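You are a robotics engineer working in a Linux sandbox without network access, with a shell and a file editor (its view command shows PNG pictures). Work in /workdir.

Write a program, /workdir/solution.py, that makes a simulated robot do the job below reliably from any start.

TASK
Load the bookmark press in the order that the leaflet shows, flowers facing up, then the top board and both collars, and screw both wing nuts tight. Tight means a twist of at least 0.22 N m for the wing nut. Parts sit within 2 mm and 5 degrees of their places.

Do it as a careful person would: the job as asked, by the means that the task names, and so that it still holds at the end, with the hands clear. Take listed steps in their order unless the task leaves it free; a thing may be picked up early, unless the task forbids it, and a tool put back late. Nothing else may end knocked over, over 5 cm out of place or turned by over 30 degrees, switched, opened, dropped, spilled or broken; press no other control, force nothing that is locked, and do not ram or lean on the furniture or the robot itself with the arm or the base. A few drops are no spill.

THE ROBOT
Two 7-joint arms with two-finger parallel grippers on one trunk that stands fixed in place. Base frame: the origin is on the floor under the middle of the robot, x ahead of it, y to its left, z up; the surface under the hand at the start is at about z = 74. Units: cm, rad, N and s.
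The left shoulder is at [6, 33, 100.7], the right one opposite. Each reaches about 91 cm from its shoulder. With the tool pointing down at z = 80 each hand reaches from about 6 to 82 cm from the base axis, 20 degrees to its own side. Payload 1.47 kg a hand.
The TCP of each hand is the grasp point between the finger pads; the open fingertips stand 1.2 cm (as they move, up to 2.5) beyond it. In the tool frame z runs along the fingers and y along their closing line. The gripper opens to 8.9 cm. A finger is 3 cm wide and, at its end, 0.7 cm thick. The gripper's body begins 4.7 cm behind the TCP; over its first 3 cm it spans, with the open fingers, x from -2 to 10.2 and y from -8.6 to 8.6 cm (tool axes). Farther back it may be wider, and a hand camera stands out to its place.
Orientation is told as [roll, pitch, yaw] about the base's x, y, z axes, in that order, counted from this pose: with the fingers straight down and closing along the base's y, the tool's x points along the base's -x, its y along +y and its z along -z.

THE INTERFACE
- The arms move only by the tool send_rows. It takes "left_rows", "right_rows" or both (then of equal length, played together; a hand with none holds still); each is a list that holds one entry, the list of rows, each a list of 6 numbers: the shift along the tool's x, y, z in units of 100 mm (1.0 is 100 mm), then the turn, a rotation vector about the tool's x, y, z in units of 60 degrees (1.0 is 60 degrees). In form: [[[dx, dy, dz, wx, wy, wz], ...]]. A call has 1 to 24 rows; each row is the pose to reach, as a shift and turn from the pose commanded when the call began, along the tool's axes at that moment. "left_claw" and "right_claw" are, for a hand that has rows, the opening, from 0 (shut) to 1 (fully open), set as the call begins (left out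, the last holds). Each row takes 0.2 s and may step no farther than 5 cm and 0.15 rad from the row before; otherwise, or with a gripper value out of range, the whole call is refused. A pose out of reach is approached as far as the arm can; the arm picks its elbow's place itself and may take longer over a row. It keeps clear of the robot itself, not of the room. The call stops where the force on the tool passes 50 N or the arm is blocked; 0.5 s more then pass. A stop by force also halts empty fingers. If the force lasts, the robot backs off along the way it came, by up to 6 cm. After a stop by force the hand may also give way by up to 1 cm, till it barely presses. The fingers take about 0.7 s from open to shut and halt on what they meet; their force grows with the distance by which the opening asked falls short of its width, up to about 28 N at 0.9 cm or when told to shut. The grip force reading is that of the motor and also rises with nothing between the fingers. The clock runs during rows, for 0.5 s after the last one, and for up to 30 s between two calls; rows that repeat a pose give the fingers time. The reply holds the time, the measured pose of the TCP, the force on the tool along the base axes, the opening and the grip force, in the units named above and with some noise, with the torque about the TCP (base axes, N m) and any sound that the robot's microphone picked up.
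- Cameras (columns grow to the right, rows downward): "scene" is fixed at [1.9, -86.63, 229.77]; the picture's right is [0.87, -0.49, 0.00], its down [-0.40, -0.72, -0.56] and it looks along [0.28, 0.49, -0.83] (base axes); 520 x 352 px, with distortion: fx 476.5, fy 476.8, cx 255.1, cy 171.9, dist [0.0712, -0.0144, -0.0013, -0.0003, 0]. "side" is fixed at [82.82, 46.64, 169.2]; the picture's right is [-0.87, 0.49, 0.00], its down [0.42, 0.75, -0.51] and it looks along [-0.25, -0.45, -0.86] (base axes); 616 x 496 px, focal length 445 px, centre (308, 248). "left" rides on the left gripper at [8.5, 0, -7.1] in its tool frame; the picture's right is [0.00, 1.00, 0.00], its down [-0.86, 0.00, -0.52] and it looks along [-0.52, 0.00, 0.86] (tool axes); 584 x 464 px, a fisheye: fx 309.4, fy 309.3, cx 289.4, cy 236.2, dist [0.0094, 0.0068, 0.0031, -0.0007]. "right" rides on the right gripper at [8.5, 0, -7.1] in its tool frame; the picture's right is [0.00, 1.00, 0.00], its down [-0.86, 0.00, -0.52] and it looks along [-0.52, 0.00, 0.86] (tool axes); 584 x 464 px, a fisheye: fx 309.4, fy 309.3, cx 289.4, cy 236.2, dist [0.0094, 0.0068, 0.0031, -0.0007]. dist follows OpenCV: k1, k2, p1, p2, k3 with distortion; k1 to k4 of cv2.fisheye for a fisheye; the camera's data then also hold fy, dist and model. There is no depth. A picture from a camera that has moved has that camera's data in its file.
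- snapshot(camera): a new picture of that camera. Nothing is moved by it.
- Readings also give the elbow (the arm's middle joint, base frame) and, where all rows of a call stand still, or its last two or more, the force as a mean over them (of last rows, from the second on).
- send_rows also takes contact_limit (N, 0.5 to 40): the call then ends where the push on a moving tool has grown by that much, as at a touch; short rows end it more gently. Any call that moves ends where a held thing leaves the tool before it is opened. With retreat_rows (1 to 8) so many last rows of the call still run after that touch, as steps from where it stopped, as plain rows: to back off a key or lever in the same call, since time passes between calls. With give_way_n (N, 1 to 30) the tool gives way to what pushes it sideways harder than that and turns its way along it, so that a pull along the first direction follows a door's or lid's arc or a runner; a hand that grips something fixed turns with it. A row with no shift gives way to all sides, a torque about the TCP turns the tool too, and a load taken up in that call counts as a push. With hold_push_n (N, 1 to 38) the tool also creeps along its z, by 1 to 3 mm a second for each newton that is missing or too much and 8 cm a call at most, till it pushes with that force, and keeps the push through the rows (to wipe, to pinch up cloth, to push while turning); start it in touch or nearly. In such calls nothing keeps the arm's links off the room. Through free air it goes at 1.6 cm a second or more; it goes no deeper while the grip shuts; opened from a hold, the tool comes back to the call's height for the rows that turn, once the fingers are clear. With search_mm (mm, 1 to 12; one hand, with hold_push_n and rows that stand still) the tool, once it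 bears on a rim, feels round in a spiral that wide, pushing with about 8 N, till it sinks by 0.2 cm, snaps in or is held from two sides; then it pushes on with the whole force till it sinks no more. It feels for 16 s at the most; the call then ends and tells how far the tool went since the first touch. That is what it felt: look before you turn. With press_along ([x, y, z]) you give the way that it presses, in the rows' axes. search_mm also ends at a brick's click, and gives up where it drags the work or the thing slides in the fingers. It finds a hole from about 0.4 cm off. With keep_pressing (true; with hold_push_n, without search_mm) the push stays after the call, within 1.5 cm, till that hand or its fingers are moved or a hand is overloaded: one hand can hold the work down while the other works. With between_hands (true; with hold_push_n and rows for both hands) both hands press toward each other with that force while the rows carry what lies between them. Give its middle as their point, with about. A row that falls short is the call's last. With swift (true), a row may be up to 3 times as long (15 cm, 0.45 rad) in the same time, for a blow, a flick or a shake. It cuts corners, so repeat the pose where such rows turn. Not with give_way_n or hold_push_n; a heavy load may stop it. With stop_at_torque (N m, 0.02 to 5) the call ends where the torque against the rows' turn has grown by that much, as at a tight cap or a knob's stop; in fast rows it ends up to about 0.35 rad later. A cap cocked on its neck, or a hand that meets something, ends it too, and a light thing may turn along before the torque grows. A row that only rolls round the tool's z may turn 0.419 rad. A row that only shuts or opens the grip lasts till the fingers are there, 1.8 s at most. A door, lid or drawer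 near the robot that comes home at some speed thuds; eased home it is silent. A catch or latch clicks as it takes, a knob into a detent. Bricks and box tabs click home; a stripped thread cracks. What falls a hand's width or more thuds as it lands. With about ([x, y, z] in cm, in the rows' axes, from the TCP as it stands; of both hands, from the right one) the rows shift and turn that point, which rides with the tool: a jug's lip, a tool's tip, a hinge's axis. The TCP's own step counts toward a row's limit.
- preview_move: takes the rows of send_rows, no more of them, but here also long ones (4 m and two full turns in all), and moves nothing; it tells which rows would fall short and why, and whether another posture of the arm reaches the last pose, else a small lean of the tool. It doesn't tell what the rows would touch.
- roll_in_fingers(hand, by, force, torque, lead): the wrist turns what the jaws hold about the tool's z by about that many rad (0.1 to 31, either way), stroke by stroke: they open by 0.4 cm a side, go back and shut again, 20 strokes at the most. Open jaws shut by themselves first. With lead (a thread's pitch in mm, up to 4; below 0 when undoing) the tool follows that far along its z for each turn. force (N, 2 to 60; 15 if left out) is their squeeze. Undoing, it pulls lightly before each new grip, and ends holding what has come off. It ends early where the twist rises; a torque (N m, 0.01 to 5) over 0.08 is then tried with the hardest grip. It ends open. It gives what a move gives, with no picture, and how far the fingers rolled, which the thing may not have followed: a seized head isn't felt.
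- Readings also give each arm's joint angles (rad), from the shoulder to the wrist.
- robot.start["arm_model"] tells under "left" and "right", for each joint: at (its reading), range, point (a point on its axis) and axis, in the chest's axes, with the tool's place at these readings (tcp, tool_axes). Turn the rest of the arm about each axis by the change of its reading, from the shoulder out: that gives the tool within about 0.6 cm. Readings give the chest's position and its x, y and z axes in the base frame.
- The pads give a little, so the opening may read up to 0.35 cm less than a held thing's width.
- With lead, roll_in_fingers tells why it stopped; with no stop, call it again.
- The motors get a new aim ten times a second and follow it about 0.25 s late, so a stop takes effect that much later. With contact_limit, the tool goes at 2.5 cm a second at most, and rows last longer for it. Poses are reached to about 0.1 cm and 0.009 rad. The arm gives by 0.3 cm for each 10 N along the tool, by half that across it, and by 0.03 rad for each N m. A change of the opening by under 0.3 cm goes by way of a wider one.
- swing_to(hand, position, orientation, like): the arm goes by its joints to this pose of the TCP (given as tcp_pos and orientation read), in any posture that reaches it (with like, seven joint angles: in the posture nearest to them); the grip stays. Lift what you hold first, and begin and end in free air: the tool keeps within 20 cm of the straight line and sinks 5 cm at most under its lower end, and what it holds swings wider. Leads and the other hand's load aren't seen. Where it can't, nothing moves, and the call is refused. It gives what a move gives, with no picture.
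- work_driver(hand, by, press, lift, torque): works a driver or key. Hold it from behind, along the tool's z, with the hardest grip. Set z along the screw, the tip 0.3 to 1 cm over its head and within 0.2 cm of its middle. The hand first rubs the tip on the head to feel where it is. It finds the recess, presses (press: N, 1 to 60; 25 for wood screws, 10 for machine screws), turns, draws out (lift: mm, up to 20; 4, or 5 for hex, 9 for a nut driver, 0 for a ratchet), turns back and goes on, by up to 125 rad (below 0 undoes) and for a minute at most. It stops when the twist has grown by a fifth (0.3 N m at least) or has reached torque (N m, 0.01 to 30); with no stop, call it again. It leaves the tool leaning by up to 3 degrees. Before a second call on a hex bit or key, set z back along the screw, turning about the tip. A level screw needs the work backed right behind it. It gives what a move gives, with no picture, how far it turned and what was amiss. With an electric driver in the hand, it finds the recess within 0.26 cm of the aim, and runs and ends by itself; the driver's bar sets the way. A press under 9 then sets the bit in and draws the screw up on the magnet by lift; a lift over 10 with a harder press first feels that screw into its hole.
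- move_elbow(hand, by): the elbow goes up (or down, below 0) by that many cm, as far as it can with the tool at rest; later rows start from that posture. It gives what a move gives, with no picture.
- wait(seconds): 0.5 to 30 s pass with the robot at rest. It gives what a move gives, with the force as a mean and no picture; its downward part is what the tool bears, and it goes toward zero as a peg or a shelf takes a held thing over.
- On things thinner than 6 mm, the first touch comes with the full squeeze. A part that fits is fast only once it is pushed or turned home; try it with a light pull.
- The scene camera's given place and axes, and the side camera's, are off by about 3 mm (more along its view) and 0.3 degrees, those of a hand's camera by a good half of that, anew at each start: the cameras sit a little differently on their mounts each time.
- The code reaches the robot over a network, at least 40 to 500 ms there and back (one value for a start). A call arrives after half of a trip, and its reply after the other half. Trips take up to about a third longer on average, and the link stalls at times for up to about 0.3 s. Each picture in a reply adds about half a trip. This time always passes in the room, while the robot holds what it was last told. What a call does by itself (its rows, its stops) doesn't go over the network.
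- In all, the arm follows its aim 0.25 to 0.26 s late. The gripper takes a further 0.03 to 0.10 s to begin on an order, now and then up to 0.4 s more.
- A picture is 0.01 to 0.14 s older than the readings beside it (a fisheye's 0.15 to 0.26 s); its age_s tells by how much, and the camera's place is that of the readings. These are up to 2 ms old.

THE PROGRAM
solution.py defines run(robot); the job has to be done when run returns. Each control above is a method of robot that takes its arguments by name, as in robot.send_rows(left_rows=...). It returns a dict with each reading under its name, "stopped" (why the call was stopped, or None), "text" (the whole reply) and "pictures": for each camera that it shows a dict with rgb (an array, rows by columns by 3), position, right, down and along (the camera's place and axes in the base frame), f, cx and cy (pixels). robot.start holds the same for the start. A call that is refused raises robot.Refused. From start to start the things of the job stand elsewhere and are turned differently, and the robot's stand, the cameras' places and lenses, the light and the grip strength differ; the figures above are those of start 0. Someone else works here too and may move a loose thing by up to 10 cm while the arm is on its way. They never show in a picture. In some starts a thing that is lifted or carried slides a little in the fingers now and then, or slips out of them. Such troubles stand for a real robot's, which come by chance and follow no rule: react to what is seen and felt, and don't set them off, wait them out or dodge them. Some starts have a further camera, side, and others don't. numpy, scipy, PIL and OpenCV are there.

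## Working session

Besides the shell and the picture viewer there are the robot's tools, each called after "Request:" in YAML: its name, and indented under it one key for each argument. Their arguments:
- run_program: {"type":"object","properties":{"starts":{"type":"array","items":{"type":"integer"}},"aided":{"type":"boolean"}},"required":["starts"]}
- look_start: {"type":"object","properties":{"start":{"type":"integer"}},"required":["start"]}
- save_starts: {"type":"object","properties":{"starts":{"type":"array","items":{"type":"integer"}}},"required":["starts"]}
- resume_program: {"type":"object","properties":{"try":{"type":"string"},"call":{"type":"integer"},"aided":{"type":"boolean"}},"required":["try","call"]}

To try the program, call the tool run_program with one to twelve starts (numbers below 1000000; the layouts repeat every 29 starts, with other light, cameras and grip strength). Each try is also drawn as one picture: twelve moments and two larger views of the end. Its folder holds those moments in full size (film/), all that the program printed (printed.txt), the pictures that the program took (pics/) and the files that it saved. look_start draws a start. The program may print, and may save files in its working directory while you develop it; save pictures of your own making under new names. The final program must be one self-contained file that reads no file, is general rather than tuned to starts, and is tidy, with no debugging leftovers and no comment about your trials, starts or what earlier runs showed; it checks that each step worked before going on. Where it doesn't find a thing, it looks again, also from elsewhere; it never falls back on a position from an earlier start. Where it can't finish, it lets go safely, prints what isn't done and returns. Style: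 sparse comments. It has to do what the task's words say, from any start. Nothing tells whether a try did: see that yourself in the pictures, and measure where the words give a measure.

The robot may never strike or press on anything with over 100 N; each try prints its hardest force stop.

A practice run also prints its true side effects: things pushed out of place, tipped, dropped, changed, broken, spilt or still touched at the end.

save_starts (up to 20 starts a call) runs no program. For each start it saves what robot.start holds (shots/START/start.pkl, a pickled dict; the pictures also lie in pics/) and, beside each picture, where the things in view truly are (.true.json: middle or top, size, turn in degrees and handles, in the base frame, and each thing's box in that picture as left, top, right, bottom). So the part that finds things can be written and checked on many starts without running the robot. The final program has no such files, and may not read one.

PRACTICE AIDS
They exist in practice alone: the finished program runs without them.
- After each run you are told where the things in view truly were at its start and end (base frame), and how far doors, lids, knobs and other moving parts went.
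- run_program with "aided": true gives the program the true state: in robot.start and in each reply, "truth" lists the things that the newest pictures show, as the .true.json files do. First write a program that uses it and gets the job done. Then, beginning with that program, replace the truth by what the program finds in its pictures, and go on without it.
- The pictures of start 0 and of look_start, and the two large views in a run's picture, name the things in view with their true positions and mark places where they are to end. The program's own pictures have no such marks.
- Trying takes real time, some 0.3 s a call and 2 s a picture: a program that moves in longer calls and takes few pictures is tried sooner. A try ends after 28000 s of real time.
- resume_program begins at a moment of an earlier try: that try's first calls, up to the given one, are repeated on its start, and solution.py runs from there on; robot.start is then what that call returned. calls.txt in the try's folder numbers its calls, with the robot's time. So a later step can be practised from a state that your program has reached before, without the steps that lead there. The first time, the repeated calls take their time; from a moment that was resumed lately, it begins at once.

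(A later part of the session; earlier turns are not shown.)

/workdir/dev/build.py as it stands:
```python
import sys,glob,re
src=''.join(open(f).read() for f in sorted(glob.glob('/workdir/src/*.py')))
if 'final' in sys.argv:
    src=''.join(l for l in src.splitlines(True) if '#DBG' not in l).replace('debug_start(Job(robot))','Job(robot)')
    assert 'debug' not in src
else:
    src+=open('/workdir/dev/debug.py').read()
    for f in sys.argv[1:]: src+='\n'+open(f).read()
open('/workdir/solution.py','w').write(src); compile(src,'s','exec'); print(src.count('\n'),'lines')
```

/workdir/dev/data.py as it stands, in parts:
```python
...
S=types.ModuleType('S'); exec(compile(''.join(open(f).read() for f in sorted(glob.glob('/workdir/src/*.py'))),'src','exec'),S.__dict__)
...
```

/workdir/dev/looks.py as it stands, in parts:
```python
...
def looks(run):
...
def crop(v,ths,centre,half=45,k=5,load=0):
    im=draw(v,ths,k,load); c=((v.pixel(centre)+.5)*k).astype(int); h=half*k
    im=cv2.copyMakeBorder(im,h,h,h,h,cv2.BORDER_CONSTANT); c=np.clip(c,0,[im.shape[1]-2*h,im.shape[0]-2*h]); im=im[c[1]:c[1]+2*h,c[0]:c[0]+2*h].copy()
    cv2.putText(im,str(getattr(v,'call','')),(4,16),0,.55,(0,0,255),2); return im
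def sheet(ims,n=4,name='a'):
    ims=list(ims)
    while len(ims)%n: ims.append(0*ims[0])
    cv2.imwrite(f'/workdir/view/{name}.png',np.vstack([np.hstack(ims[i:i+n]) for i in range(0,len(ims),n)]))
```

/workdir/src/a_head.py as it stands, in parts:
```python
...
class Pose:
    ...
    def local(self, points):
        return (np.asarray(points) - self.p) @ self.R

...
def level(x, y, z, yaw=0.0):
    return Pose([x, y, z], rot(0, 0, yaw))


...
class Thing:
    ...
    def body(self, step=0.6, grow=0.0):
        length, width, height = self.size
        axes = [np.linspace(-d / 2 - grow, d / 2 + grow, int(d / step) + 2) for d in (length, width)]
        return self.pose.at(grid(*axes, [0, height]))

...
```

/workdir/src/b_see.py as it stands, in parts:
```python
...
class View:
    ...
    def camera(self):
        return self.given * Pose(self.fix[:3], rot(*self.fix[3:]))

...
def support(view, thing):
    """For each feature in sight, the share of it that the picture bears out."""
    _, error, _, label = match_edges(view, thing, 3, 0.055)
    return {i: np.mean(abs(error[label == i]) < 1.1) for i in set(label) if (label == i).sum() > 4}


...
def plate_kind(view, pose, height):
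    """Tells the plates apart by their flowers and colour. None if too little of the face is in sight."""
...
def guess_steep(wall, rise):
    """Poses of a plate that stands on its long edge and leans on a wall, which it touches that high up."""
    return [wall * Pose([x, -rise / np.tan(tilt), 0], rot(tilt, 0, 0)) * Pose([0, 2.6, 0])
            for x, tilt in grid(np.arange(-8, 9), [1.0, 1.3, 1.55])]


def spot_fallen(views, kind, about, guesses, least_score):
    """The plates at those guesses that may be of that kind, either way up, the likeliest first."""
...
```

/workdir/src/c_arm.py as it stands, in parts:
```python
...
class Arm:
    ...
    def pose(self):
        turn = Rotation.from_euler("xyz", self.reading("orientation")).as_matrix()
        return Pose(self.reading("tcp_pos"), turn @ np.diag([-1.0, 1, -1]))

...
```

```bash
cd /workdir; python dev/build.py final; for d in runs/040_*; do echo "== $d $(cat $d/printed.txt | tail -1)"; grep -E "INJECT|searched|tip over|LOST|drag |shove |handover|DONE" $d/log.txt | cut -c1-170; done
```

```text
1959 lines
== runs/040_start529 Not done: card, blue, felt, board, collar, collar, nut, nut (test ends)
[41] INJECT s felt [56.523  7.809 81.8  ] local [0.639 1.367 7.807] BASE [57.673  8.784 73.993] 2.710
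[43] LOST felt [56.17  7.02 85.57]
[50] searched felt [('felt', array([69.461, 36.153, 75.263]), 0.05, 2.89), ('felt', array([54.883,  4.502, 74.83 ]), 0.29, 0.96)]
[50] shove felt [54.883  4.502 74.83 ] 0.290 10.000 2.688 0.000 0.000 1.570 left [45.895  8.886 74.   ]
[60] LOST felt [45.895  8.886 74.   ]
[66] searched felt [('felt', array([69.461, 36.153, 75.263]), 0.05, 2.89), ('felt', array([45.953,  8.072, 73.993]), 0.0, 0.88)]
[98] DONE felt
[115] DONE pink
[125] INJECT s card [57.917  7.62  81.8  ] local [-0.686  0.932  7.8  ] BASE [57.686  8.754 74.   ] 2.708
[127] LOST card [57.65  7.13 85.59]
[134] searched card [('card', array([53.129, 37.878, 75.2  ]), 0.0, 5.11), ('card', array([56.386,  4.321, 75.499]), 0.39, 1.0)]
[170] DONE card
[180] INJECT s white [57.184 10.459 81.8  ] local [ 1.156 -1.294  7.8  ] BASE [57.692  8.801 74.   ] 2.710
[182] LOST white [57.26 10.81 85.66]
[194] searched white [('white', array([57.066, 10.385, 79.272]), 1.2, 0.96)]
[194] tip over white [57.066 10.385 79.272] 1.201 1.500 0.000 0.000 0.000 right
[201] LOST white [58.676 13.695 76.902]
[209] searched white [('white', array([59.117, 14.392, 74.   ]), 0.0, 0.98)]
[209] shove white [59.117 14.392 74.   ] 0.000 10.000 5.838 0.000 0.000 1.570 left [68.143 10.086 74.   ]
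[220] LOST white [68.143 10.086 74.   ]
[226] searched white [('white', array([67.579, 10.404, 74.002]), 0.0, 0.99)]
[257] handover True [0.011 0.037 0.028] 5.210
[286] DONE white
== runs/040_start530 Not done: board, collar, collar, nut, nut (no board is to be seen)
[48] DONE felt
[64] DONE pink
[74] LOST card [ 43.979 -16.666  83.735]
[80] searched card [('card', array([47.536, 22.994, 75.201]), 0.0, 5.09), ('card', array([ 44.309, -18.881,  73.989]), 0.0, 1.0)]
[96] DONE card
[113] DONE white
[129] DONE card
[139] INJECT s blue [37.436 -4.287 81.8  ] local [-1.804 -1.333  7.8  ] BASE [35.591 -5.563 74.   ] 3.110
[141] LOST blue [37.47 -3.86 85.67]
[147] searched blue [('blue', array([38.077, -1.327, 75.776]), 0.75, 0.95)]
[147] shove blue [38.077 -1.327 75.776] 0.752 10.000 6.254 0.000 0.511 1.570 right [48.073 -1.619 74.   ]
[157] LOST blue [48.073 -1.619 74.   ]
[163] searched blue [('blue', array([47.606, -0.28 , 74.003]), 0.0, 0.99)]
[175] LOST blue [35.593 -5.2   83.929]
[185] searched blue [('blue', array([ 34.819, -10.682,  75.085]), 0.4, 0.75)]
[185] shove blue [ 34.819 -10.682  75.085] 0.401 10.000 -0.019 0.000 0.000 -1.570 left [ 44.817 -10.872  74.   ]
[192] shove blue [ 34.79  -10.643  74.876] 0.316 10.000 -0.024 0.000 0.000 -1.570 left [ 44.787 -10.881  74.   ]
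[202] LOST blue [ 44.787 -10.881  74.   ]
[209] searched blue [('blue', array([ 44.438, -11.359,  74.004]), 0.0, 0.96)]
[209] drag blue [ 44.438 -11.359  74.004] 0.000 -6.000 3.000 4.320 0.000 0 -0.500 left [ 37.292 -13.985  74.   ] -0.024
[220] LOST blue [ 37.292 -13.985  74.   ]
[227] searched blue [('blue', array([ 41.714, -12.151,  74.004]), 0.0, 0.99)]
[227] drag blue [ 41.714 -12.151  74.004] 0.000 0.000 7.000 3.534 -6.500 0 0.000 left [ 35.181 -13.982  74.   ] 0.143
[238] LOST blue [ 35.181 -13.982  74.   ]
[246] searched blue [('blue', array([ 38.592, -12.447,  74.003]), 0.0, 1.0)]
[246] drag blue [ 38.592 -12.447  74.003] 0.000 0.000 3.000 3.534 0.000 0 -0.500 left [ 35.82  -13.595  74.   ] 0.082
[257] LOST blue [ 35.82  -13.595  74.   ]
[264] searched blue [('blue', array([ 37.607, -13.161,  74.003]), 0.0, 1.0)]
[274] LOST blue [ 46.655 -20.646  76.011]
[280] searched blue [('blue', array([ 41.958, -16.629,  74.548]), 0.05, 0.99)]
[298] handover True [-0.089  0.119  0.09 ] 5.200
[304] LOST blue [40.033 10.3   93.524]
[310] searched blue [('blue', array([43.227,  1.381, 74.89 ]), 0.38, 1.0)]
[310] shove blue [43.227  1.381 74.89 ] 0.380 10.000 5.755 0.000 0.000 1.570 left [51.866 -3.655 74.   ]
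[321] LOST blue [51.866 -3.655 74.   ]
[328] searched blue [('blue', array([51.894, -2.622, 74.008]), 0.0, 0.99)]
[345] LOST blue [51.831 -2.602 73.991]
[351] searched blue [('blue', array([51.489, -3.156, 74.005]), 0.0, 0.98)]
[364] LOST blue [51.462 -3.104 73.998]
[370] searched blue [('blue', array([50.511, -3.513, 73.999]), 0.0, 0.98)]
[397] LOST blue [50.483 -3.434 74.003]
[403] searched blue [('blue', array([49.918, -3.173, 73.997]), 0.0, 0.98)]
[436] DONE blue
[447] INJECT s felt [33.073 -6.542 81.8  ] local [2.324 0.977 7.8  ] BASE [35.431 -5.651 74.   ] 3.105
[449] LOST felt [32.96 -7.45 85.51]
[456] searched felt [('felt', array([33.055, -6.319, 79.939]), 0.22, 0.98)]
[475] DONE felt
[490] INJECT s board [36.521 -6.414 81.8  ] local [-1.096  0.716  7.8  ] BASE [35.452 -5.659 74.   ] 3.105
[492] LOST board [36.5  -7.52 85.98]
[548] searched board []
== runs/040_start531 Not done: pink, card, white, card, blue, felt, board, collar, collar, nut, nut (the pink would not go on)
[41] INJECT n felt [ 66.123 -22.578  79.215] local [-29.841  10.924   5.218] BASE [62.585  9.001 73.996] 2.033
[43] LOST felt [ 66.1  -22.59  83.1 ]
[49] searched felt [('felt', array([56.845, 36.257, 75.199]), 0.0, 5.94), ('felt', array([ 66.098, -22.487,  75.555]), 0.04, 0.96)]
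[49] drag felt [ 66.098 -22.487  75.555] 0.040 11.000 12.000 2.356 0.000 0 0.000 right [55.95  -3.128 74.   ] 1.723
[59] LOST felt [55.95  -3.128 74.   ]
[65] searched felt [('felt', array([56.845, 36.257, 75.199]), 0.0, 5.94), ('felt', array([56.711, -8.873, 75.3  ]), 0.11, 0.97)]
[88] DONE felt
[94] LOST pink [ 56.873 -25.84   75.204]
[100] searched pink [('pink', array([ 54.755, -24.202,  75.204]), 0.0, 0.67)]
[122] LOST pink [ 56.873 -25.839  75.2  ]
[128] searched pink [('pink', array([ 56.891, -25.858,  75.199]), 0.0, 0.69)]
[133] LOST pink [ 56.891 -25.858  75.199]
[139] searched pink [('pink', array([ 56.884, -25.86 ,  75.205]), 0.0, 0.69)]
[144] LOST pink [ 56.884 -25.86   75.205]
[150] searched pink [('pink', array([ 56.901, -25.855,  75.2  ]), 0.0, 0.68)]
[155] LOST pink [ 56.901 -25.855  75.2  ]
[161] searched pink [('pink', array([ 56.905, -25.854,  75.204]), 0.0, 0.69)]
[166] LOST pink [ 56.905 -25.854  75.204]
[172] searched pink [('pink', array([ 56.891, -25.865,  75.199]), 0.0, 0.69)]
[177] LOST pink [ 56.891 -25.865  75.199]
[183] searched pink [('pink', array([ 56.889, -25.84 ,  75.205]), 0.0, 0.69)]
[188] LOST pink [ 56.889 -25.84   75.205]
[194] searched pink [('pink', array([ 56.908, -25.849,  75.199]), 0.0, 0.69)]
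[199] LOST pink [ 56.908 -25.849  75.199]
[205] searched pink [('pink', array([ 56.883, -25.86 ,  75.196]), 0.0, 0.69)]
[210] LOST pink [ 56.883 -25.86   75.196]
[216] searched pink [('pink', array([ 56.898, -25.857,  75.201]), 0.0, 0.68)]
[221] LOST pink [ 56.898 -25.857  75.201]
[227] searched pink [('pink', array([ 56.882, -25.845,  75.199]), 0.0, 0.68)]
[232] LOST pink [ 56.882 -25.845  75.199]
[238] searched pink [('pink', array([ 56.909, -25.857,  75.203]), 0.0, 0.69)]
[243] LOST pink [ 56.909 -25.857  75.203]
[249] searched pink [('pink', array([ 56.898, -25.861,  75.201]), 0.0, 0.68)]
[254] LOST pink [ 56.898 -25.861  75.201]
[260] searched pink [('pink', array([ 56.902, -25.853,  75.202]), 0.0, 0.69)]
[265] LOST pink [ 56.902 -25.853  75.202]
[271] searched pink [('pink', array([ 56.897, -25.834,  75.197]), 0.0, 0.68)]
[276] LOST pink [ 56.897 -25.834  75.197]
[282] searched pink [('pink', array([ 56.895, -25.851,  75.198]), 0.0, 0.69)]
[287] LOST pink [ 56.895 -25.851  75.198]
[293] searched pink [('pink', array([ 56.897, -25.849,  75.203]), 0.0, 0.68)]
[298] LOST pink [ 56.897 -25.849  75.203]
[305] searched pink [('pink', array([ 56.898, -25.838,  75.197]), 0.0, 0.68)]
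[310] LOST pink [ 56.898 -25.838  75.197]
[316] searched pink [('pink', array([ 56.889, -25.863,  75.197]), 0.0, 0.69)]
[321] LOST pink [ 56.889 -25.863  75.197]
[327] searched pink [('pink', array([ 56.895, -25.865,  75.197]), 0.0, 0.69)]
== runs/040_start532 Not done: card, blue, felt, board, collar, collar, nut, nut (test ends)
[41] INJECT s felt [53.061 10.657 81.8  ] local [-2.059  0.617  7.804] BASE [55.179 10.29  73.996] 0.120
[43] LOST felt [52.99 11.33 85.45]
[50] searched felt [('felt', array([60.429, 33.329, 75.212]), 0.0, 6.97), ('felt', array([52.943, 10.292, 79.014]), 0.33, 0.98)]
[69] DONE felt
[118] DONE pink
[128] INJECT s card [54.835  9.63  81.8  ] local [-0.407 -0.625  7.8  ] BASE [55.165 10.299 74.   ] 0.119
[130] LOST card [54.92  8.93 85.49]
[136] searched card [('card', array([ 58.855, -23.379,  75.208]), 0.0, 6.21), ('card', array([55.347,  6.241, 75.363]), 0.54, 0.94)]
[136] shove card [55.347  6.241 75.363] 0.542 10.000 0.118 0.000 -1.199 -1.570 left [65.277  7.422 74.   ]
[146] LOST card [65.277  7.422 74.   ]
[152] searched card [('card', array([ 58.855, -23.379,  75.208]), 0.0, 6.21), ('card', array([64.946,  5.758, 73.994]), 0.0, 0.98)]
[186] DONE card
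[195] INJECT s white [54.457 11.195 81.8  ] local [-0.608  1.002  7.8  ] BASE [55.181 10.273 74.   ] 0.121
[197] LOST white [54.4  11.59 85.71]
[203] searched white [('white', array([54.132, 14.841, 75.489]), 0.59, 0.94)]
[203] shove white [54.132 14.841 75.489] 0.590 10.000 0.120 0.000 0.000 1.570 left [64.06  16.042 74.   ]
[214] LOST white [64.06  16.042 74.   ]
[220] searched white [('white', array([63.525, 16.882, 73.999]), 0.0, 0.99)]
[250] handover True [-0.02   0.     0.029] 5.210
[296] DONE white
== runs/040_start533 Not done: collar, collar, nut, nut (test ends)
[48] DONE felt
[64] DONE pink
[80] DONE card
[97] DONE white
[113] DONE card
[123] INJECT s blue [ 47.4   -20.076  81.8  ] local [0.676 1.321 7.8  ] BASE [ 48.255 -18.863  74.   ] 3.000
[125] LOST blue [ 47.26 -20.47  85.71]
[137] searched blue [('blue', array([ 47.334, -19.864,  79.755]), 1.03, 0.97)]
[137] tip over blue [ 47.334 -19.864  79.755] 1.030 1.500 0.000 0.000 0.000 left
[144] LOST blue [ 46.764 -23.891  77.603]
[151] searched blue [('blue', array([ 46.609, -25.01 ,  73.999]), 0.0, 1.0)]
[151] drag blue [ 46.609 -25.01   73.999] 0.000 0.000 3.000 3.927 0.000 0 0.000 left [ 44.488 -27.132  74.   ] 3.006
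[162] LOST blue [ 44.488 -27.132  74.   ]
[169] searched blue [('blue', array([ 45.71 , -26.135,  74.002]), 0.0, 1.0)]
[169] drag blue [ 45.71  -26.135  74.002] 0.000 0.000 3.000 3.142 6.500 0 0.000 left [ 42.728 -25.99   74.   ] 3.030
[180] LOST blue [ 42.728 -25.99   74.   ]
[188] searched blue [('blue', array([ 44.111, -25.721,  73.996]), 0.0, 1.0)]
[188] drag blue [ 44.111 -25.721  73.996] 0.000 0.000 3.000 3.142 0.000 0 0.000 left [ 41.111 -25.721  74.   ] 3.014
[199] LOST blue [ 41.111 -25.721  74.   ]
[206] searched blue [('blue', array([ 42.732, -25.443,  74.005]), 0.0, 1.0)]
[206] drag blue [ 42.732 -25.443  74.005] 0.000 0.000 3.000 2.749 6.500 0 -0.500 left [ 39.918 -24.576  74.   ] 2.970
[218] LOST blue [ 39.918 -24.576  74.   ]
[225] searched blue [('blue', array([ 41.584, -24.784,  74.005]), 0.0, 1.0)]
[225] drag blue [ 41.584 -24.784  74.005] 0.000 0.000 3.000 3.142 0.000 0 0.000 left [ 38.584 -24.784  74.   ] 2.995
[236] LOST blue [ 38.584 -24.784  74.   ]
[244] searched blue [('blue', array([ 40.094, -24.719,  73.995]), 0.0, 1.0)]
[274] handover True [0.038 0.027 0.039] 5.200
[303] DONE blue
[312] INJECT s felt [ 49.606 -18.422  81.8  ] local [-1.287 -0.639  7.8  ] BASE [ 48.242 -18.874  74.   ] 3.001
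[314] LOST felt [ 49.64 -17.91  85.58]
[327] searched felt [('felt', array([ 49.693, -18.479,  80.187]), 1.18, 0.96)]
[327] tip over felt [ 49.693 -18.479  80.187] 1.182 1.500 0.000 0.000 0.000 left
[334] LOST felt [ 50.226 -14.7    77.875]
[342] searched felt [('felt', array([ 50.216, -14.236,  75.303]), 0.5, 0.91)]
[342] shove felt [ 50.216 -14.236  75.303] 0.497 10.000 2.998 0.000 0.000 -1.570 right [ 40.32 -12.8   74.  ]
[347] shove felt [ 50.191 -14.276  75.072] 0.445 10.000 2.999 0.000 0.000 -1.570 right [ 40.292 -12.859  74.   ]
[352] shove felt [ 50.219 -14.21   75.39 ] 0.493 10.000 2.998 0.000 0.000 -1.570 right [ 40.323 -12.776  74.   ]
[362] LOST felt [ 40.323 -12.776  74.   ]
[368] searched felt [('felt', array([ 40.841, -12.038,  73.989]), 0.0, 0.95)]
[402] DONE felt
[427] LOST board [72.163 21.949 75.202]
[433] searched board [('board', array([72.369, 19.941, 75.317]), 0.04, 1.0)]
[442] INJECT s board [ 50.498 -18.336  81.8  ] local [-2.158 -0.866  7.8  ] BASE [ 48.239 -18.89   74.   ] 3.001
[444] LOST board [ 50.52 -17.56  86.13]
[451] searched board [('board', array([ 50.663, -18.526,  80.167]), 0.18, 0.94)]
[475] DONE board
== runs/040_start534 Not done: blue, felt, board, collar, collar, nut, nut (test ends)
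[40] INJECT n felt [ 61.838 -34.552  79.124] local [-33.828  -5.195   5.13 ] BASE [53.4   -1.384 73.996] 1.668
[42] LOST felt [ 61.74 -34.53  83.07]
[48] searched felt [('felt', array([60.093, 26.448, 75.199]), 0.0, 6.96), ('felt', array([ 61.921, -34.588,  75.528]), 0.09, 0.96)]
[67] DONE felt
[76] INJECT s pink [54.232 -1.797 81.8  ] local [-0.494 -0.714  7.8  ] BASE [53.473 -1.374 74.   ] 1.668
[78] LOST pink [54.5  -1.78 85.52]
[84] searched pink [('pink', array([58.107, -1.341, 75.119]), 0.44, 0.99)]
[84] shove pink [58.107 -1.341 75.119] 0.443 10.000 4.813 0.000 0.632 1.570 left [ 59.108 -11.291  74.   ]
[95] LOST pink [ 59.108 -11.291  74.   ]
[102] searched pink [('pink', array([ 59.917, -10.512,  73.997]), 0.0, 1.0)]
[131] handover True [-0.025  0.026 -0.015] 5.200
[160] DONE pink
[170] INJECT n card [48.    30.072 79.209] local [31.832  2.246  5.209] BASE [53.306 -1.396 74.   ] 1.667
[172] LOST card [48.   30.13 82.96]
[178] searched card [('card', array([ 58.689, -35.167,  75.205]), 0.0, 6.17), ('card', array([47.94 , 30.023, 75.403]), 0.05, 0.98)]
[216] DONE card
[227] LOST white [52.643 14.883 83.697]
[233] searched white [('white', array([53.745, 13.329, 74.01 ]), 0.0, 0.99)]
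[265] DONE white
[285] DONE card
== runs/040_start535 Not done: card, blue, felt, board, collar, collar, nut, nut (test ends)
[42] INJECT s felt [60.425 -1.128 81.8  ] local [1.297 0.82  7.808] BASE [59.586 -2.415 73.992] 0.430
[44] LOST felt [60.29 -0.68 85.75]
[50] searched felt [('felt', array([71.679, 24.003, 75.208]), 0.04, 3.84), ('felt', array([59.286,  1.532, 75.245]), 0.52, 0.95)]
[50] shove felt [59.286  1.532 75.245] 0.516 10.000 3.571 0.350 -1.218 1.570 left [50.196 -2.634 74.   ]
[61] LOST felt [50.196 -2.634 74.   ]
[68] searched felt [('felt', array([71.679, 24.003, 75.208]), 0.04, 3.84), ('felt', array([50.267, -1.79 , 74.899]), 0.37, 0.91)]
[68] shove felt [50.267 -1.79  74.899] 0.367 10.000 0.424 0.000 0.653 1.570 right [59.383  2.322 74.   ]
[79] LOST felt [59.383  2.322 74.   ]
[87] searched felt [('felt', array([71.679, 24.003, 75.208]), 0.04, 3.84), ('felt', array([58.2  ,  3.508, 73.985]), 0.0, 0.86)]
[87] drag felt [58.2    3.508 73.985] 0.000 0.000 5.000 1.178 -6.500 0 0.000 left [60.604  6.782 74.   ] 0.240
[97] LOST felt [60.604  6.782 74.   ]
[103] searched felt [('felt', array([71.679, 24.003, 75.208]), 0.04, 3.84), ('felt', array([59.095,  5.594, 73.998]), 0.0, 0.97)]
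[135] DONE felt
[152] DONE pink
[162] INJECT s card [60.452 -2.71  81.8  ] local [ 0.679 -0.609  7.8  ] BASE [59.582 -2.438 74.   ] 0.428
[164] LOST card [60.7  -3.11 85.67]
[170] searched card [('card', array([55.487, 21.215, 75.196]), 0.0, 3.63), ('card', array([62.027, -6.593, 75.202]), 0.46, 0.92)]
[170] shove card [62.027 -6.593 75.202] 0.456 10.000 0.412 0.000 -0.628 -1.570 left [71.189 -2.586 74.   ]
[182] LOST card [71.189 -2.586 74.   ]
[189] searched card [('card', array([55.487, 21.215, 75.196]), 0.0, 3.63), ('card', array([70.993, -3.533, 73.993]), 0.0, 0.98)]
[221] DONE card
[231] INJECT s white [59.98  -1.438 81.8  ] local [0.793 0.784 7.8  ] BASE [59.581 -2.479 74.   ] 0.426
[233] LOST white [59.7  -0.96 85.63]
[240] searched white [('white', array([58.317,  2.283, 75.648]), 0.46, 0.92)]
[284] handover True [-0.025 -0.002 -0.059] 5.200
[317] DONE white
== runs/040_start536 Not done: board, collar, collar, nut, nut (no board is to be seen)
[47] DONE felt
[63] DONE pink
[79] DONE card
[96] DONE white
[121] DONE card
[131] INJECT s blue [ 44.663 -12.834  81.8  ] local [-2.007  0.703  7.8  ] BASE [ 46.756 -13.206  74.   ] 0.161
[133] LOST blue [ 44.46 -12.64  85.68]
[139] searched blue [('blue', array([ 44.485, -12.947,  79.803]), 0.22, 1.0)]
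[158] DONE blue
[169] INJECT s felt [ 47.146 -12.502  81.8  ] local [0.558 0.68  7.8  ] BASE [ 46.705 -13.263  74.   ] 0.162
[171] LOST felt [ 46.86 -12.23  85.71]
[186] searched felt [('felt', array([ 47.153, -12.553,  80.244]), 1.2, 0.93)]
[186] tip over felt [ 47.153 -12.553  80.244] 1.196 1.500 0.000 0.000 0.000 left
[191] LOST felt [46.542 -8.817 77.916]
[199] searched felt [('felt', array([46.413, -8.293, 75.262]), 0.5, 0.91)]
[199] shove felt [46.413 -8.293 75.262] 0.504 10.000 0.158 0.000 0.000 1.570 right [56.289 -6.72  74.   ]
[209] LOST felt [56.289 -6.72  74.   ]
[215] searched felt [('felt', array([55.665, -6.195, 73.988]), 0.0, 0.91)]
[246] DONE felt
[275] INJECT s board [ 46.887 -12.625  81.8  ] local [0.265 0.615 7.8  ] BASE [ 46.722 -13.274  74.   ] 0.158
[277] LOST board [ 46.83 -11.78  86.04]
[333] searched board []
== runs/040_start537 Not done: blue, felt, board, collar, collar, nut, nut (test ends)
[41] INJECT n felt [ 63.63  -32.706  79.192] local [ 23.793 -30.004   5.186] BASE [38.283 -4.004 73.997] 0.053
[43] LOST felt [ 63.55 -32.64  83.07]
[49] searched felt [('felt', array([61.264, 23.236, 75.195]), 0.0, 6.96), ('felt', array([ 63.599, -32.79 ,  75.511]), 0.08, 0.96)]
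[69] DONE felt
[78] INJECT s pink [37.056 -5.047 81.8  ] local [-1.302 -0.947  7.8  ] BASE [38.305 -4.031 74.   ] 0.054
[80] LOST pink [36.96 -5.55 85.48]
[86] searched pink [('pink', array([37.063, -8.499, 75.251]), 0.46, 0.97)]
[86] shove pink [37.063 -8.499 75.251] 0.462 10.000 0.049 0.000 -0.627 -1.570 left [47.051 -8.008 74.   ]
[97] LOST pink [47.051 -8.008 74.   ]
[104] searched pink [('pink', array([ 33.734, -17.875,  74.004]), 0.0, 1.0)]
[114] LOST pink [41.563  1.012 98.631]
[122] searched pink [('pink', array([38.328, -4.038, 77.05 ]), 0.11, 0.69)]
[127] LOST pink [38.207 -4.004 75.833]
[138] searched pink [('pink', array([46.261,  9.119, 75.14 ]), 0.14, 0.98)]
[158] handover True [ 0.026 -0.079 -0.066] 5.190
[187] DONE pink
[197] INJECT n card [ 50.764 -34.467  79.176] local [ 10.854 -31.046   5.176] BASE [38.268 -4.045 74.   ] 0.053
[199] LOST card [ 50.83 -34.35  83.01]
[205] searched card [('card', array([45.405, 27.458, 75.199]), 0.0, 4.81), ('card', array([ 50.61 , -34.413,  75.196]), 0.0, 1.0)]
[245] DONE card
[262] DONE white
[278] DONE card
== runs/040_start538 Not done: card, blue, felt, board, collar, collar, nut, nut (test ends)
[41] INJECT s felt [42.393  3.494 81.799] local [ 2.289 -1.276  7.804] BASE [43.964  1.392 73.996] 2.722
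[43] LOST felt [42.64  3.78 85.66]
[50] searched felt [('felt', array([59.56 , 22.453, 75.205]), 0.0, 6.93), ('felt', array([43.276,  5.282, 75.381]), 0.6, 0.96)]
[50] shove felt [43.276  5.282 75.381] 0.597 10.000 5.863 0.000 1.737 1.570 left [52.406  1.201 74.   ]
[56] LOST felt [43.276  5.282 75.381]
[62] searched felt [('felt', array([59.56 , 22.453, 75.205]), 0.0, 6.93), ('felt', array([46.135,  6.877, 73.985]), 0.0, 0.89)]
[62] drag felt [46.135  6.877 73.985] 0.000 0.000 3.000 1.963 0.000 0 0.000 left [44.987  9.648 74.   ] 2.731
[72] LOST felt [44.987  9.648 74.   ]
[78] searched felt [('felt', array([59.56 , 22.453, 75.205]), 0.0, 6.93), ('felt', array([45.111,  9.027, 73.992]), 0.0, 0.95)]
[78] drag felt [45.111  9.027 73.992] 0.000 0.000 3.000 0.000 -6.500 0 0.000 left [47.951  8.622 74.   ] 2.798
[85] LOST felt [47.951  8.622 74.   ]
[91] searched felt [('felt', array([59.56 , 22.453, 75.205]), 0.0, 6.93), ('felt', array([47.565,  8.683, 73.989]), 0.0, 0.95)]
[107] DONE felt
[124] DONE pink
[133] INJECT s card [42.347  0.774 81.8  ] local [1.207 1.19  7.8  ] BASE [43.935  1.368 74.   ] 2.721
[135] LOST card [42.3   0.55 85.62]
[142] searched card [('card', array([43.51 , 25.946, 75.203]), 0.0, 3.98), ('card', array([40.867, -3.52 , 73.985]), 0.0, 0.97)]
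[142] drag card [40.867 -3.52  73.985] 0.000 0.000 3.000 3.534 0.000 0 0.000 right [38.096 -4.668 74.   ] 2.703
[153] LOST card [38.096 -4.668 74.   ]
[159] searched card [('card', array([43.51 , 25.946, 75.203]), 0.0, 3.98), ('card', array([38.228, -4.65 , 73.99 ]), 0.0, 1.0)]
[175] DONE card
[186] INJECT s white [44.68   0.197 81.8  ] local [-1.141  0.775  7.8  ] BASE [43.953  1.369 74.   ] 2.722
[188] LOST white [44.42 -0.4  85.74]
[195] searched white [('white', array([43.945,  1.397, 77.308]), 0.04, 0.67)]
[200] LOST white [43.965  1.38  76.527]
[211] searched white [('white', array([43.024, -3.855, 75.814]), 0.39, 0.97)]
[229] handover True [ 0.033 -0.01  -0.016] 5.190
[260] DONE white
== runs/040_start539 Not done: collar, collar, nut, nut (test ends)
[61] DONE felt
[80] DONE pink
[99] DONE card
[117] DONE white
[134] DONE card
[144] INJECT s blue [62.986  8.852 81.8  ] local [-0.321 -1.163  7.8  ] BASE [61.96   8.219 74.   ] 2.393
[146] LOST blue [63.69  9.6  85.5 ]
[158] searched blue [('blue', array([63.023,  8.811, 79.786]), 1.03, 0.95)]
[158] tip over blue [63.023  8.811 79.786] 1.028 1.500 0.000 1.570 0.000 left
[163] LOST blue [65.795 11.791 77.637]
[169] searched blue [('blue', array([66.373, 12.291, 75.193]), 0.48, 1.0)]
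[169] shove blue [66.373 12.291 75.193] 0.476 7.000 5.592 0.000 0.000 1.570 left [71.764  7.827 74.   ]
[179] LOST blue [71.764  7.827 74.   ]
[185] searched blue [('blue', array([70.978,  7.638, 74.   ]), 0.0, 1.0)]
[216] handover True [0.021 0.059 0.033] 5.200
[243] LOST blue [61.961  8.259 80.983]
[254] searched blue [('blue', array([61.475,  7.803, 79.519]), 0.2, 0.97)]
[274] DONE blue
[286] INJECT s felt [61.014  7.177 81.8  ] local [-0.02  1.37  7.8 ] BASE [61.928  8.198 74.   ] 2.397
[288] LOST felt [60.59  6.58 85.25]
[295] searched felt [('felt', array([59.216,  5.594, 76.086]), 0.91, 0.74)]
[295] tip over felt [59.216  5.594 76.086] 0.906 0.400 0.650 -1.570 -3.000 left
[300] LOST felt [58.34   0.339 74.197]
[306] searched felt [('felt', array([59.175,  5.6  , 76.028]), 0.9, 0.88)]
[306] drag felt [59.175  5.6   76.028] 0.896 6.000 9.000 3.927 0.000 0.350 -1.570 left [48.463  3.371 74.   ] 2.381
[316] LOST felt [48.463  3.371 74.   ]
[322] searched felt [('felt', array([58.648,  6.493, 75.958]), 0.84, 0.94)]
[322] shove felt [58.648  6.493 75.958] 0.836 10.000 2.387 0.000 1.407 1.570 left [51.362 13.343 74.   ]
[332] LOST felt [51.362 13.343 74.   ]
[338] searched felt [('felt', array([50.894, 13.209, 75.717]), 0.69, 0.92)]
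[338] shove felt [50.894 13.209 75.717] 0.695 10.000 5.530 0.000 -0.538 -2.350 right [58.191  6.371 74.   ]
[350] LOST felt [50.739 12.911 76.154]
[358] searched felt [('felt', array([50.886, 13.215, 75.735]), 0.7, 0.89)]
[358] shove felt [50.886 13.215 75.735] 0.696 10.000 5.530 0.000 -0.537 -2.350 right [58.182  6.377 74.   ]
[370] LOST felt [50.637 12.954 76.225]
[378] searched felt [('felt', array([50.909, 13.223, 75.743]), 0.7, 0.92)]
[378] shove felt [50.909 13.223 75.743] 0.696 10.000 5.530 0.000 -0.537 -2.350 right [58.207  6.386 74.   ]
[392] LOST felt [50.722 12.899 76.181]
[401] searched felt [('felt', array([50.896, 13.211, 75.708]), 0.69, 0.89)]
[401] shove felt [50.896 13.211 75.708] 0.694 10.000 5.530 0.000 -0.538 -2.350 right [58.191  6.371 74.   ]
[418] shove felt [50.779 13.258 75.765] 0.743 10.000 5.522 0.000 -0.516 -2.350 right [58.019  6.359 74.   ]
[432] LOST felt [50.641 12.913 76.243]
[442] searched felt [('felt', array([50.896, 13.21 , 75.707]), 0.7, 0.92)]
[442] shove felt [50.896 13.21  75.707] 0.696 10.000 5.531 0.000 -0.537 -2.350 right [58.198  6.377 74.   ]
[460] shove felt [50.802 13.245 75.767] 0.735 10.000 5.522 0.000 -0.519 -2.350 right [58.044  6.348 74.   ]
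[474] LOST felt [50.691 12.897 76.224]
[484] searched felt [('felt', array([50.9  , 13.211, 75.749]), 0.7, 0.92)]
[484] shove felt [50.9   13.211 75.749] 0.698 10.000 5.530 0.000 -0.536 -2.350 right [58.198  6.375 74.   ]
[498] LOST felt [50.725 12.89  76.158]
[508] searched felt [('felt', array([50.905, 13.201, 75.704]), 0.69, 0.92)]
[508] shove felt [50.905 13.201 75.704] 0.695 10.000 5.530 0.000 -0.538 -2.350 right [58.201  6.362 74.   ]
[522] LOST felt [50.659 12.963 76.176]
[532] searched felt [('felt', array([50.877, 13.214, 75.724]), 0.69, 0.92)]
[532] shove felt [50.877 13.214 75.724] 0.695 10.000 5.529 0.000 -0.538 -2.350 right [58.169  6.37  74.   ]
[547] LOST felt [50.555 12.907 76.34 ]
[557] searched felt [('felt', array([50.901, 13.219, 75.748]), 0.7, 0.92)]
[557] shove felt [50.901 13.219 75.748] 0.696 10.000 5.530 0.000 -0.537 -2.350 right [58.198  6.382 74.   ]
[570] LOST felt [50.684 12.93  76.179]
[579] searched felt [('felt', array([50.892, 13.214, 75.722]), 0.7, 0.92)]
[579] shove felt [50.892 13.214 75.722] 0.696 10.000 5.530 0.000 -0.537 -2.350 right [58.185  6.373 74.   ]
[592] LOST felt [58.185  6.373 74.   ]
[601] searched felt [('felt', array([52.84 ,  3.191, 74.886]), 0.4, 0.98)]
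[601] shove felt [52.84   3.191 74.886] 0.396 10.000 1.778 0.000 0.000 1.570 left [50.785 12.977 74.   ]
[606] drag felt [52.937  3.277 74.801] 0.337 -6.000 3.000 0.393 -6.500 0 0.000 left [55.806 -1.79  74.   ] 1.956
[616] LOST felt [55.806 -1.79  74.   ]
[625] searched felt [('felt', array([52.812,  3.18 , 74.75 ]), 0.13, 0.99)]
[653] DONE felt
[668] INJECT s board [61.072  8.62  81.8  ] local [0.905 0.716 7.8  ] BASE [62.221  8.526 74.   ] 2.390
[670] LOST board [60.84  8.34 86.33]
[676] searched board [('board', array([57.186,  4.953, 74.019]), 0.0, 0.94)]
[676] drag board [57.186  4.953 74.019] 0.001 0.000 9.000 3.927 0.000 0 0.000 left [50.822 -1.411 74.   ] 2.440
[686] LOST board [50.822 -1.411 74.   ]
[694] searched board [('board', array([51.587, -0.606, 74.129]), 0.04, 0.97)]
[712] LOST board [46.35   1.136 88.615]
[720] searched board [('board', array([47.594,  1.414, 74.882]), 0.26, 0.95)]
[739] handover True [-0.008  0.026 -0.065] 5.210
[757] LOST board [41.  0. 74.]
[765] searched board [('board', array([39.785,  0.458, 74.083]), 0.06, 0.92)]
[790] DONE board
== runs/040_start540 Not done: blue, felt, board, collar, collar, nut, nut (test ends)
[41] INJECT n felt [ 58.099 -29.667  79.27 ] local [  3.114 -30.055   5.269] BASE [50.073 -0.537 73.995] 0.166
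[43] LOST felt [ 58.12 -29.64  83.14]
[49] searched felt [('felt', array([61.201, 27.768, 75.201]), 0.0, 7.96), ('felt', array([ 58.284, -29.666,  75.555]), 0.03, 0.97)]
[74] DONE felt
[84] INJECT s pink [48.518 -0.2   81.8  ] local [-1.503  0.617  7.8  ] BASE [50.1   -0.568 74.   ] 0.161
[86] LOST pink [48.39  0.68 85.54]
[93] searched pink [('pink', array([47.651,  4.131, 75.135]), 0.45, 0.99)]
[93] shove pink [47.651  4.131 75.135] 0.447 10.000 0.158 0.000 0.000 1.570 right [57.526  5.703 74.   ]
[104] LOST pink [57.526  5.703 74.   ]
[111] searched pink [('pink', array([56.84 ,  6.26 , 73.996]), 0.0, 0.96)]
[141] handover True [ 0.112 -0.057  0.095] 5.200
[189] DONE pink
[198] INJECT n card [ 40.134 -32.659  79.124] local [-15.1   -29.883   5.124] BASE [49.938 -0.645 74.   ] 0.171
[200] LOST card [ 40.24 -32.64  83.11]
[206] searched card [('card', array([45.031, 25.004, 75.203]), 0.0, 5.66), ('card', array([ 40.326, -32.689,  75.485]), 0.03, 1.0)]
[206] drag card [ 40.326 -32.689  75.485] 0.034 -11.000 9.000 5.498 0.000 0 0.000 right [ 49.287 -49.741  74.   ] 1.809
[217] LOST card [ 49.287 -49.741  74.   ]
[223] searched card [('card', array([45.031, 25.004, 75.203]), 0.0, 5.66), ('card', array([ 49.155, -49.523,  75.495]), 0.03, 0.99)]
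[240] DONE card
[252] LOST white [53.105 26.303 83.914]
[258] searched white [('white', array([53.167, 26.299, 75.201]), 0.0, 0.99)]
[274] DONE white
[292] DONE card
```

```bash
cd /workdir && grep -A14 "LOST board" runs/040_start530/log.txt | grep fallen | tail; grep -A24 "\[277\] LOST board" runs/040_start536/log.txt | grep fallen; sed -n '/^def hand_boxes/,/^class Grip/p' src/c_arm.py; sed -n '/def can_be_at/,/^$/p;/def shut_on/,/^$/p;/def feel_to/,/^$/p;/def check_hold/,/^$/p' src/c_arm.py; cat > dev/t.py <<'E'
import sys,time; sys.path.insert(0,'/workdir/dev')
from looks import *
S.debug=lambda *a: None
ims=[]
for run,c0,base in (('040_start530',492,level(35.452,-5.659,74,3.105)),('040_start536',277,level(46.722,-13.274,74,0.158))):
    g=looks(run); cs=[c for c in g.calls if c>c0][:9]; print(run,cs)
    V=[g(c) for c in cs]
    for views in (V[3:6],V[:6]):
      for yaw in (0,np.pi):
        side=base*level(0,0,0,yaw)
        P=spot_fallen(views,'board',base.p,guess_steep(side*Pose([0,-2.9,0]),3.5),0.5)
        for p in P:
            print(len(views),yaw,side.local(p.pose.p),round(p.pose.tilt,2),round(p.score,2),np.sort(p.body(30)[:,2])[:4]-74,p.face_down)
        if P: q=max(P,key=lambda p:p.score)
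    for v in V[:6]: print('     ',v.call,q.pose.local(v.camera.p)[2].round(1),[round(float(x),2) for k,x in support(v,q).items()],plate_kind(v,q.pose,1.2))
    ims+=[crop(v,[q],q.pose.p,130,1) for v in V[:6]]
sheet(ims,6,'a')
E
python dev/t.py
```

```text
[499] fallen [35.613 -5.536 77.206] 0.039 0.815 ['felt', 'felt', 'felt']
[284] fallen [ 46.697 -13.42   77.148] 0.004 0.832 ['felt', 'felt', 'felt']
def hand_boxes(opening, held=None):
    """The gripper, and what it holds, as boxes: (pose in the tool's axes, low corner, high corner)."""
    tip, inner = fingertip(opening), opening / 2
    boxes = [([-2.2, -8.6, -8], [2.2, 8.6, -4.7]), ([0, -4.5, -12], [10.2, 4.5, -4.7]), ([-5, -6, -27], [9, 6, -7.7]),
             ([-1.6, -inner - 2.2, -5], [1.6, inner + 2.2, tip - 3.7]),
             ([-1.5, inner, -4], [1.5, inner + 0.75, tip]), ([-1.5, -inner - 0.75, -4], [1.5, -inner, tip])]
    boxes = [(Pose([0, 0, 0]), vec(*low), vec(*high)) for low, high in boxes]
    for side in (-1, 1):
        back = Pose([0, side * (inner + 0.4), tip], rot(side * FINGER_TAPER, 0, 0))
        boxes.append((back, vec(-1.5, -0.3, -4), vec(1.5, 0.3, -0.2)))
    return boxes + [part_box(held)] if held else boxes


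def part_box(thing):
    half = np.array(thing.size[:2]) / 2
    return thing.pose, np.r_[-half, 0], np.r_[half, STUD_TOP]


def clearance(tool, boxes, cloud):
    """The least distance from the boxes, riding on the tool, to the points of the cloud."""
    near = tool.local(cloud[(abs(cloud[:, :2] - tool.p[:2]) < 26).all(1)])
    gaps = [9.0]
    for pose, low, high in boxes if len(near) else ():
        points = pose.local(near)
        gaps.append(norm(np.maximum(np.maximum(low - points, points - high), 0)).min())
    return min(gaps)


def room_round(thing, cloud):
    return clearance(thing.pose, [part_box(Thing(thing.kind, Pose([0, 0, 0])))], cloud)


def finger_corners(opening):
    return grid([-1.5, 1.5], [-opening / 2 - 0.7, -opening / 2, opening / 2, opening / 2 + 0.7], [fingertip(opening)])


class Grip:
    def can_be_at(self, tool, rise, boxes, cloud, gap=0.25):
        """Whether the pose, and the one that much above it, are within reach and clear of the cloud."""
        way = [tool, tool.moved(rise * UP)]
        return all(self.reaches(pose.p, pose.R) and clearance(pose, boxes, cloud) > gap for pose in way)

    def check_hold(self):
        self.rest()
        if self.opening < (0.15 if self.held.small else 4):
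            where, self.held = (self.pose * self.held.pose).p, None
            raise Lost(where)

    def feel_to(self, *corners, limit=4.0):
        """Moves slowly and stops at a touch."""
        return self.go(*corners, stride=0.4, contact_limit=limit)

    def shut_on(self, grip):
        """Shuts in two stages, so that fingers which miss the part, and grow longer, don't ram the table."""
        for opening in (0.7 * grip.width, 0):
            self.set_jaws(opening)
            if not 0.8 * grip.width - 0.3 < self.opening < grip.width + (3 if grip.skew else 0.4):
                return False
        return True

040_start530 [495, 497, 499, 501, 503, 505, 509, 511, 513]
3 3.141592653589793 [ 1.25 -4.    2.21] 0.83 0.77 [0.29 0.3  1.1  1.1 ] False
6 3.141592653589793 [ 1.26 -4.02  2.09] 0.92 0.95 [-0.01  0.05  0.72  0.77] False
      495 10.2 [1.0, 0.86, 1.0, 1.0, 0.67, 1.0] board
      497 10.8 [0.94, 1.0, 1.0, 0.93, 0.67, 0.58] board
      499 20.1 [1.0, 1.0, 1.0, 0.93, 1.0, 1.0] board
      501 25.2 [1.0, 1.0, 1.0, 1.0, 1.0, 0.92] board
      503 23.3 [1.0, 1.0, 1.0, 1.0, 0.92, 1.0] board
      505 35.0 [1.0, 0.93, 0.94, 1.0, 1.0, 1.0] board
040_start536 [280, 282, 284, 287, 289, 291, 295, 297, 299]
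3 3.141592653589793 [-0.23 -3.96  1.69] 0.63 0.59 [0.07 0.27 1.04 1.24] False
3 3.141592653589793 [-0.94 -3.89  1.24] 0.51 0.53 [-0.15  0.08  0.9   1.13] False
6 0 [-0.14 -2.26  1.48] 1.3 0.63 [-1.07 -0.98 -0.75 -0.66] True
6 0 [-2.41 -2.26  1.47] 1.3 0.53 [-1.09 -0.97 -0.77 -0.65] True
6 3.141592653589793 [-0.17 -4.09  2.05] 0.86 0.97 [0.03 0.1  0.81 0.88] False
      280 17.5 [1.0, 1.0, 0.94, 1.0, 1.0, 1.0] board
      282 24.5 [1.0, 0.93, 0.97, 1.0, 1.0, 1.0] board
      284 13.3 [1.0, 1.0, 1.0, 1.0, 1.0, 1.0] board
      287 23.3 [1.0, 1.0, 1.0, 1.0] board
      289 33.2 [1.0, 0.79, 0.5, 1.0, 1.0, 1.0] board
      291 24.7 [1.0, 0.93, 1.0, 1.0] board
```

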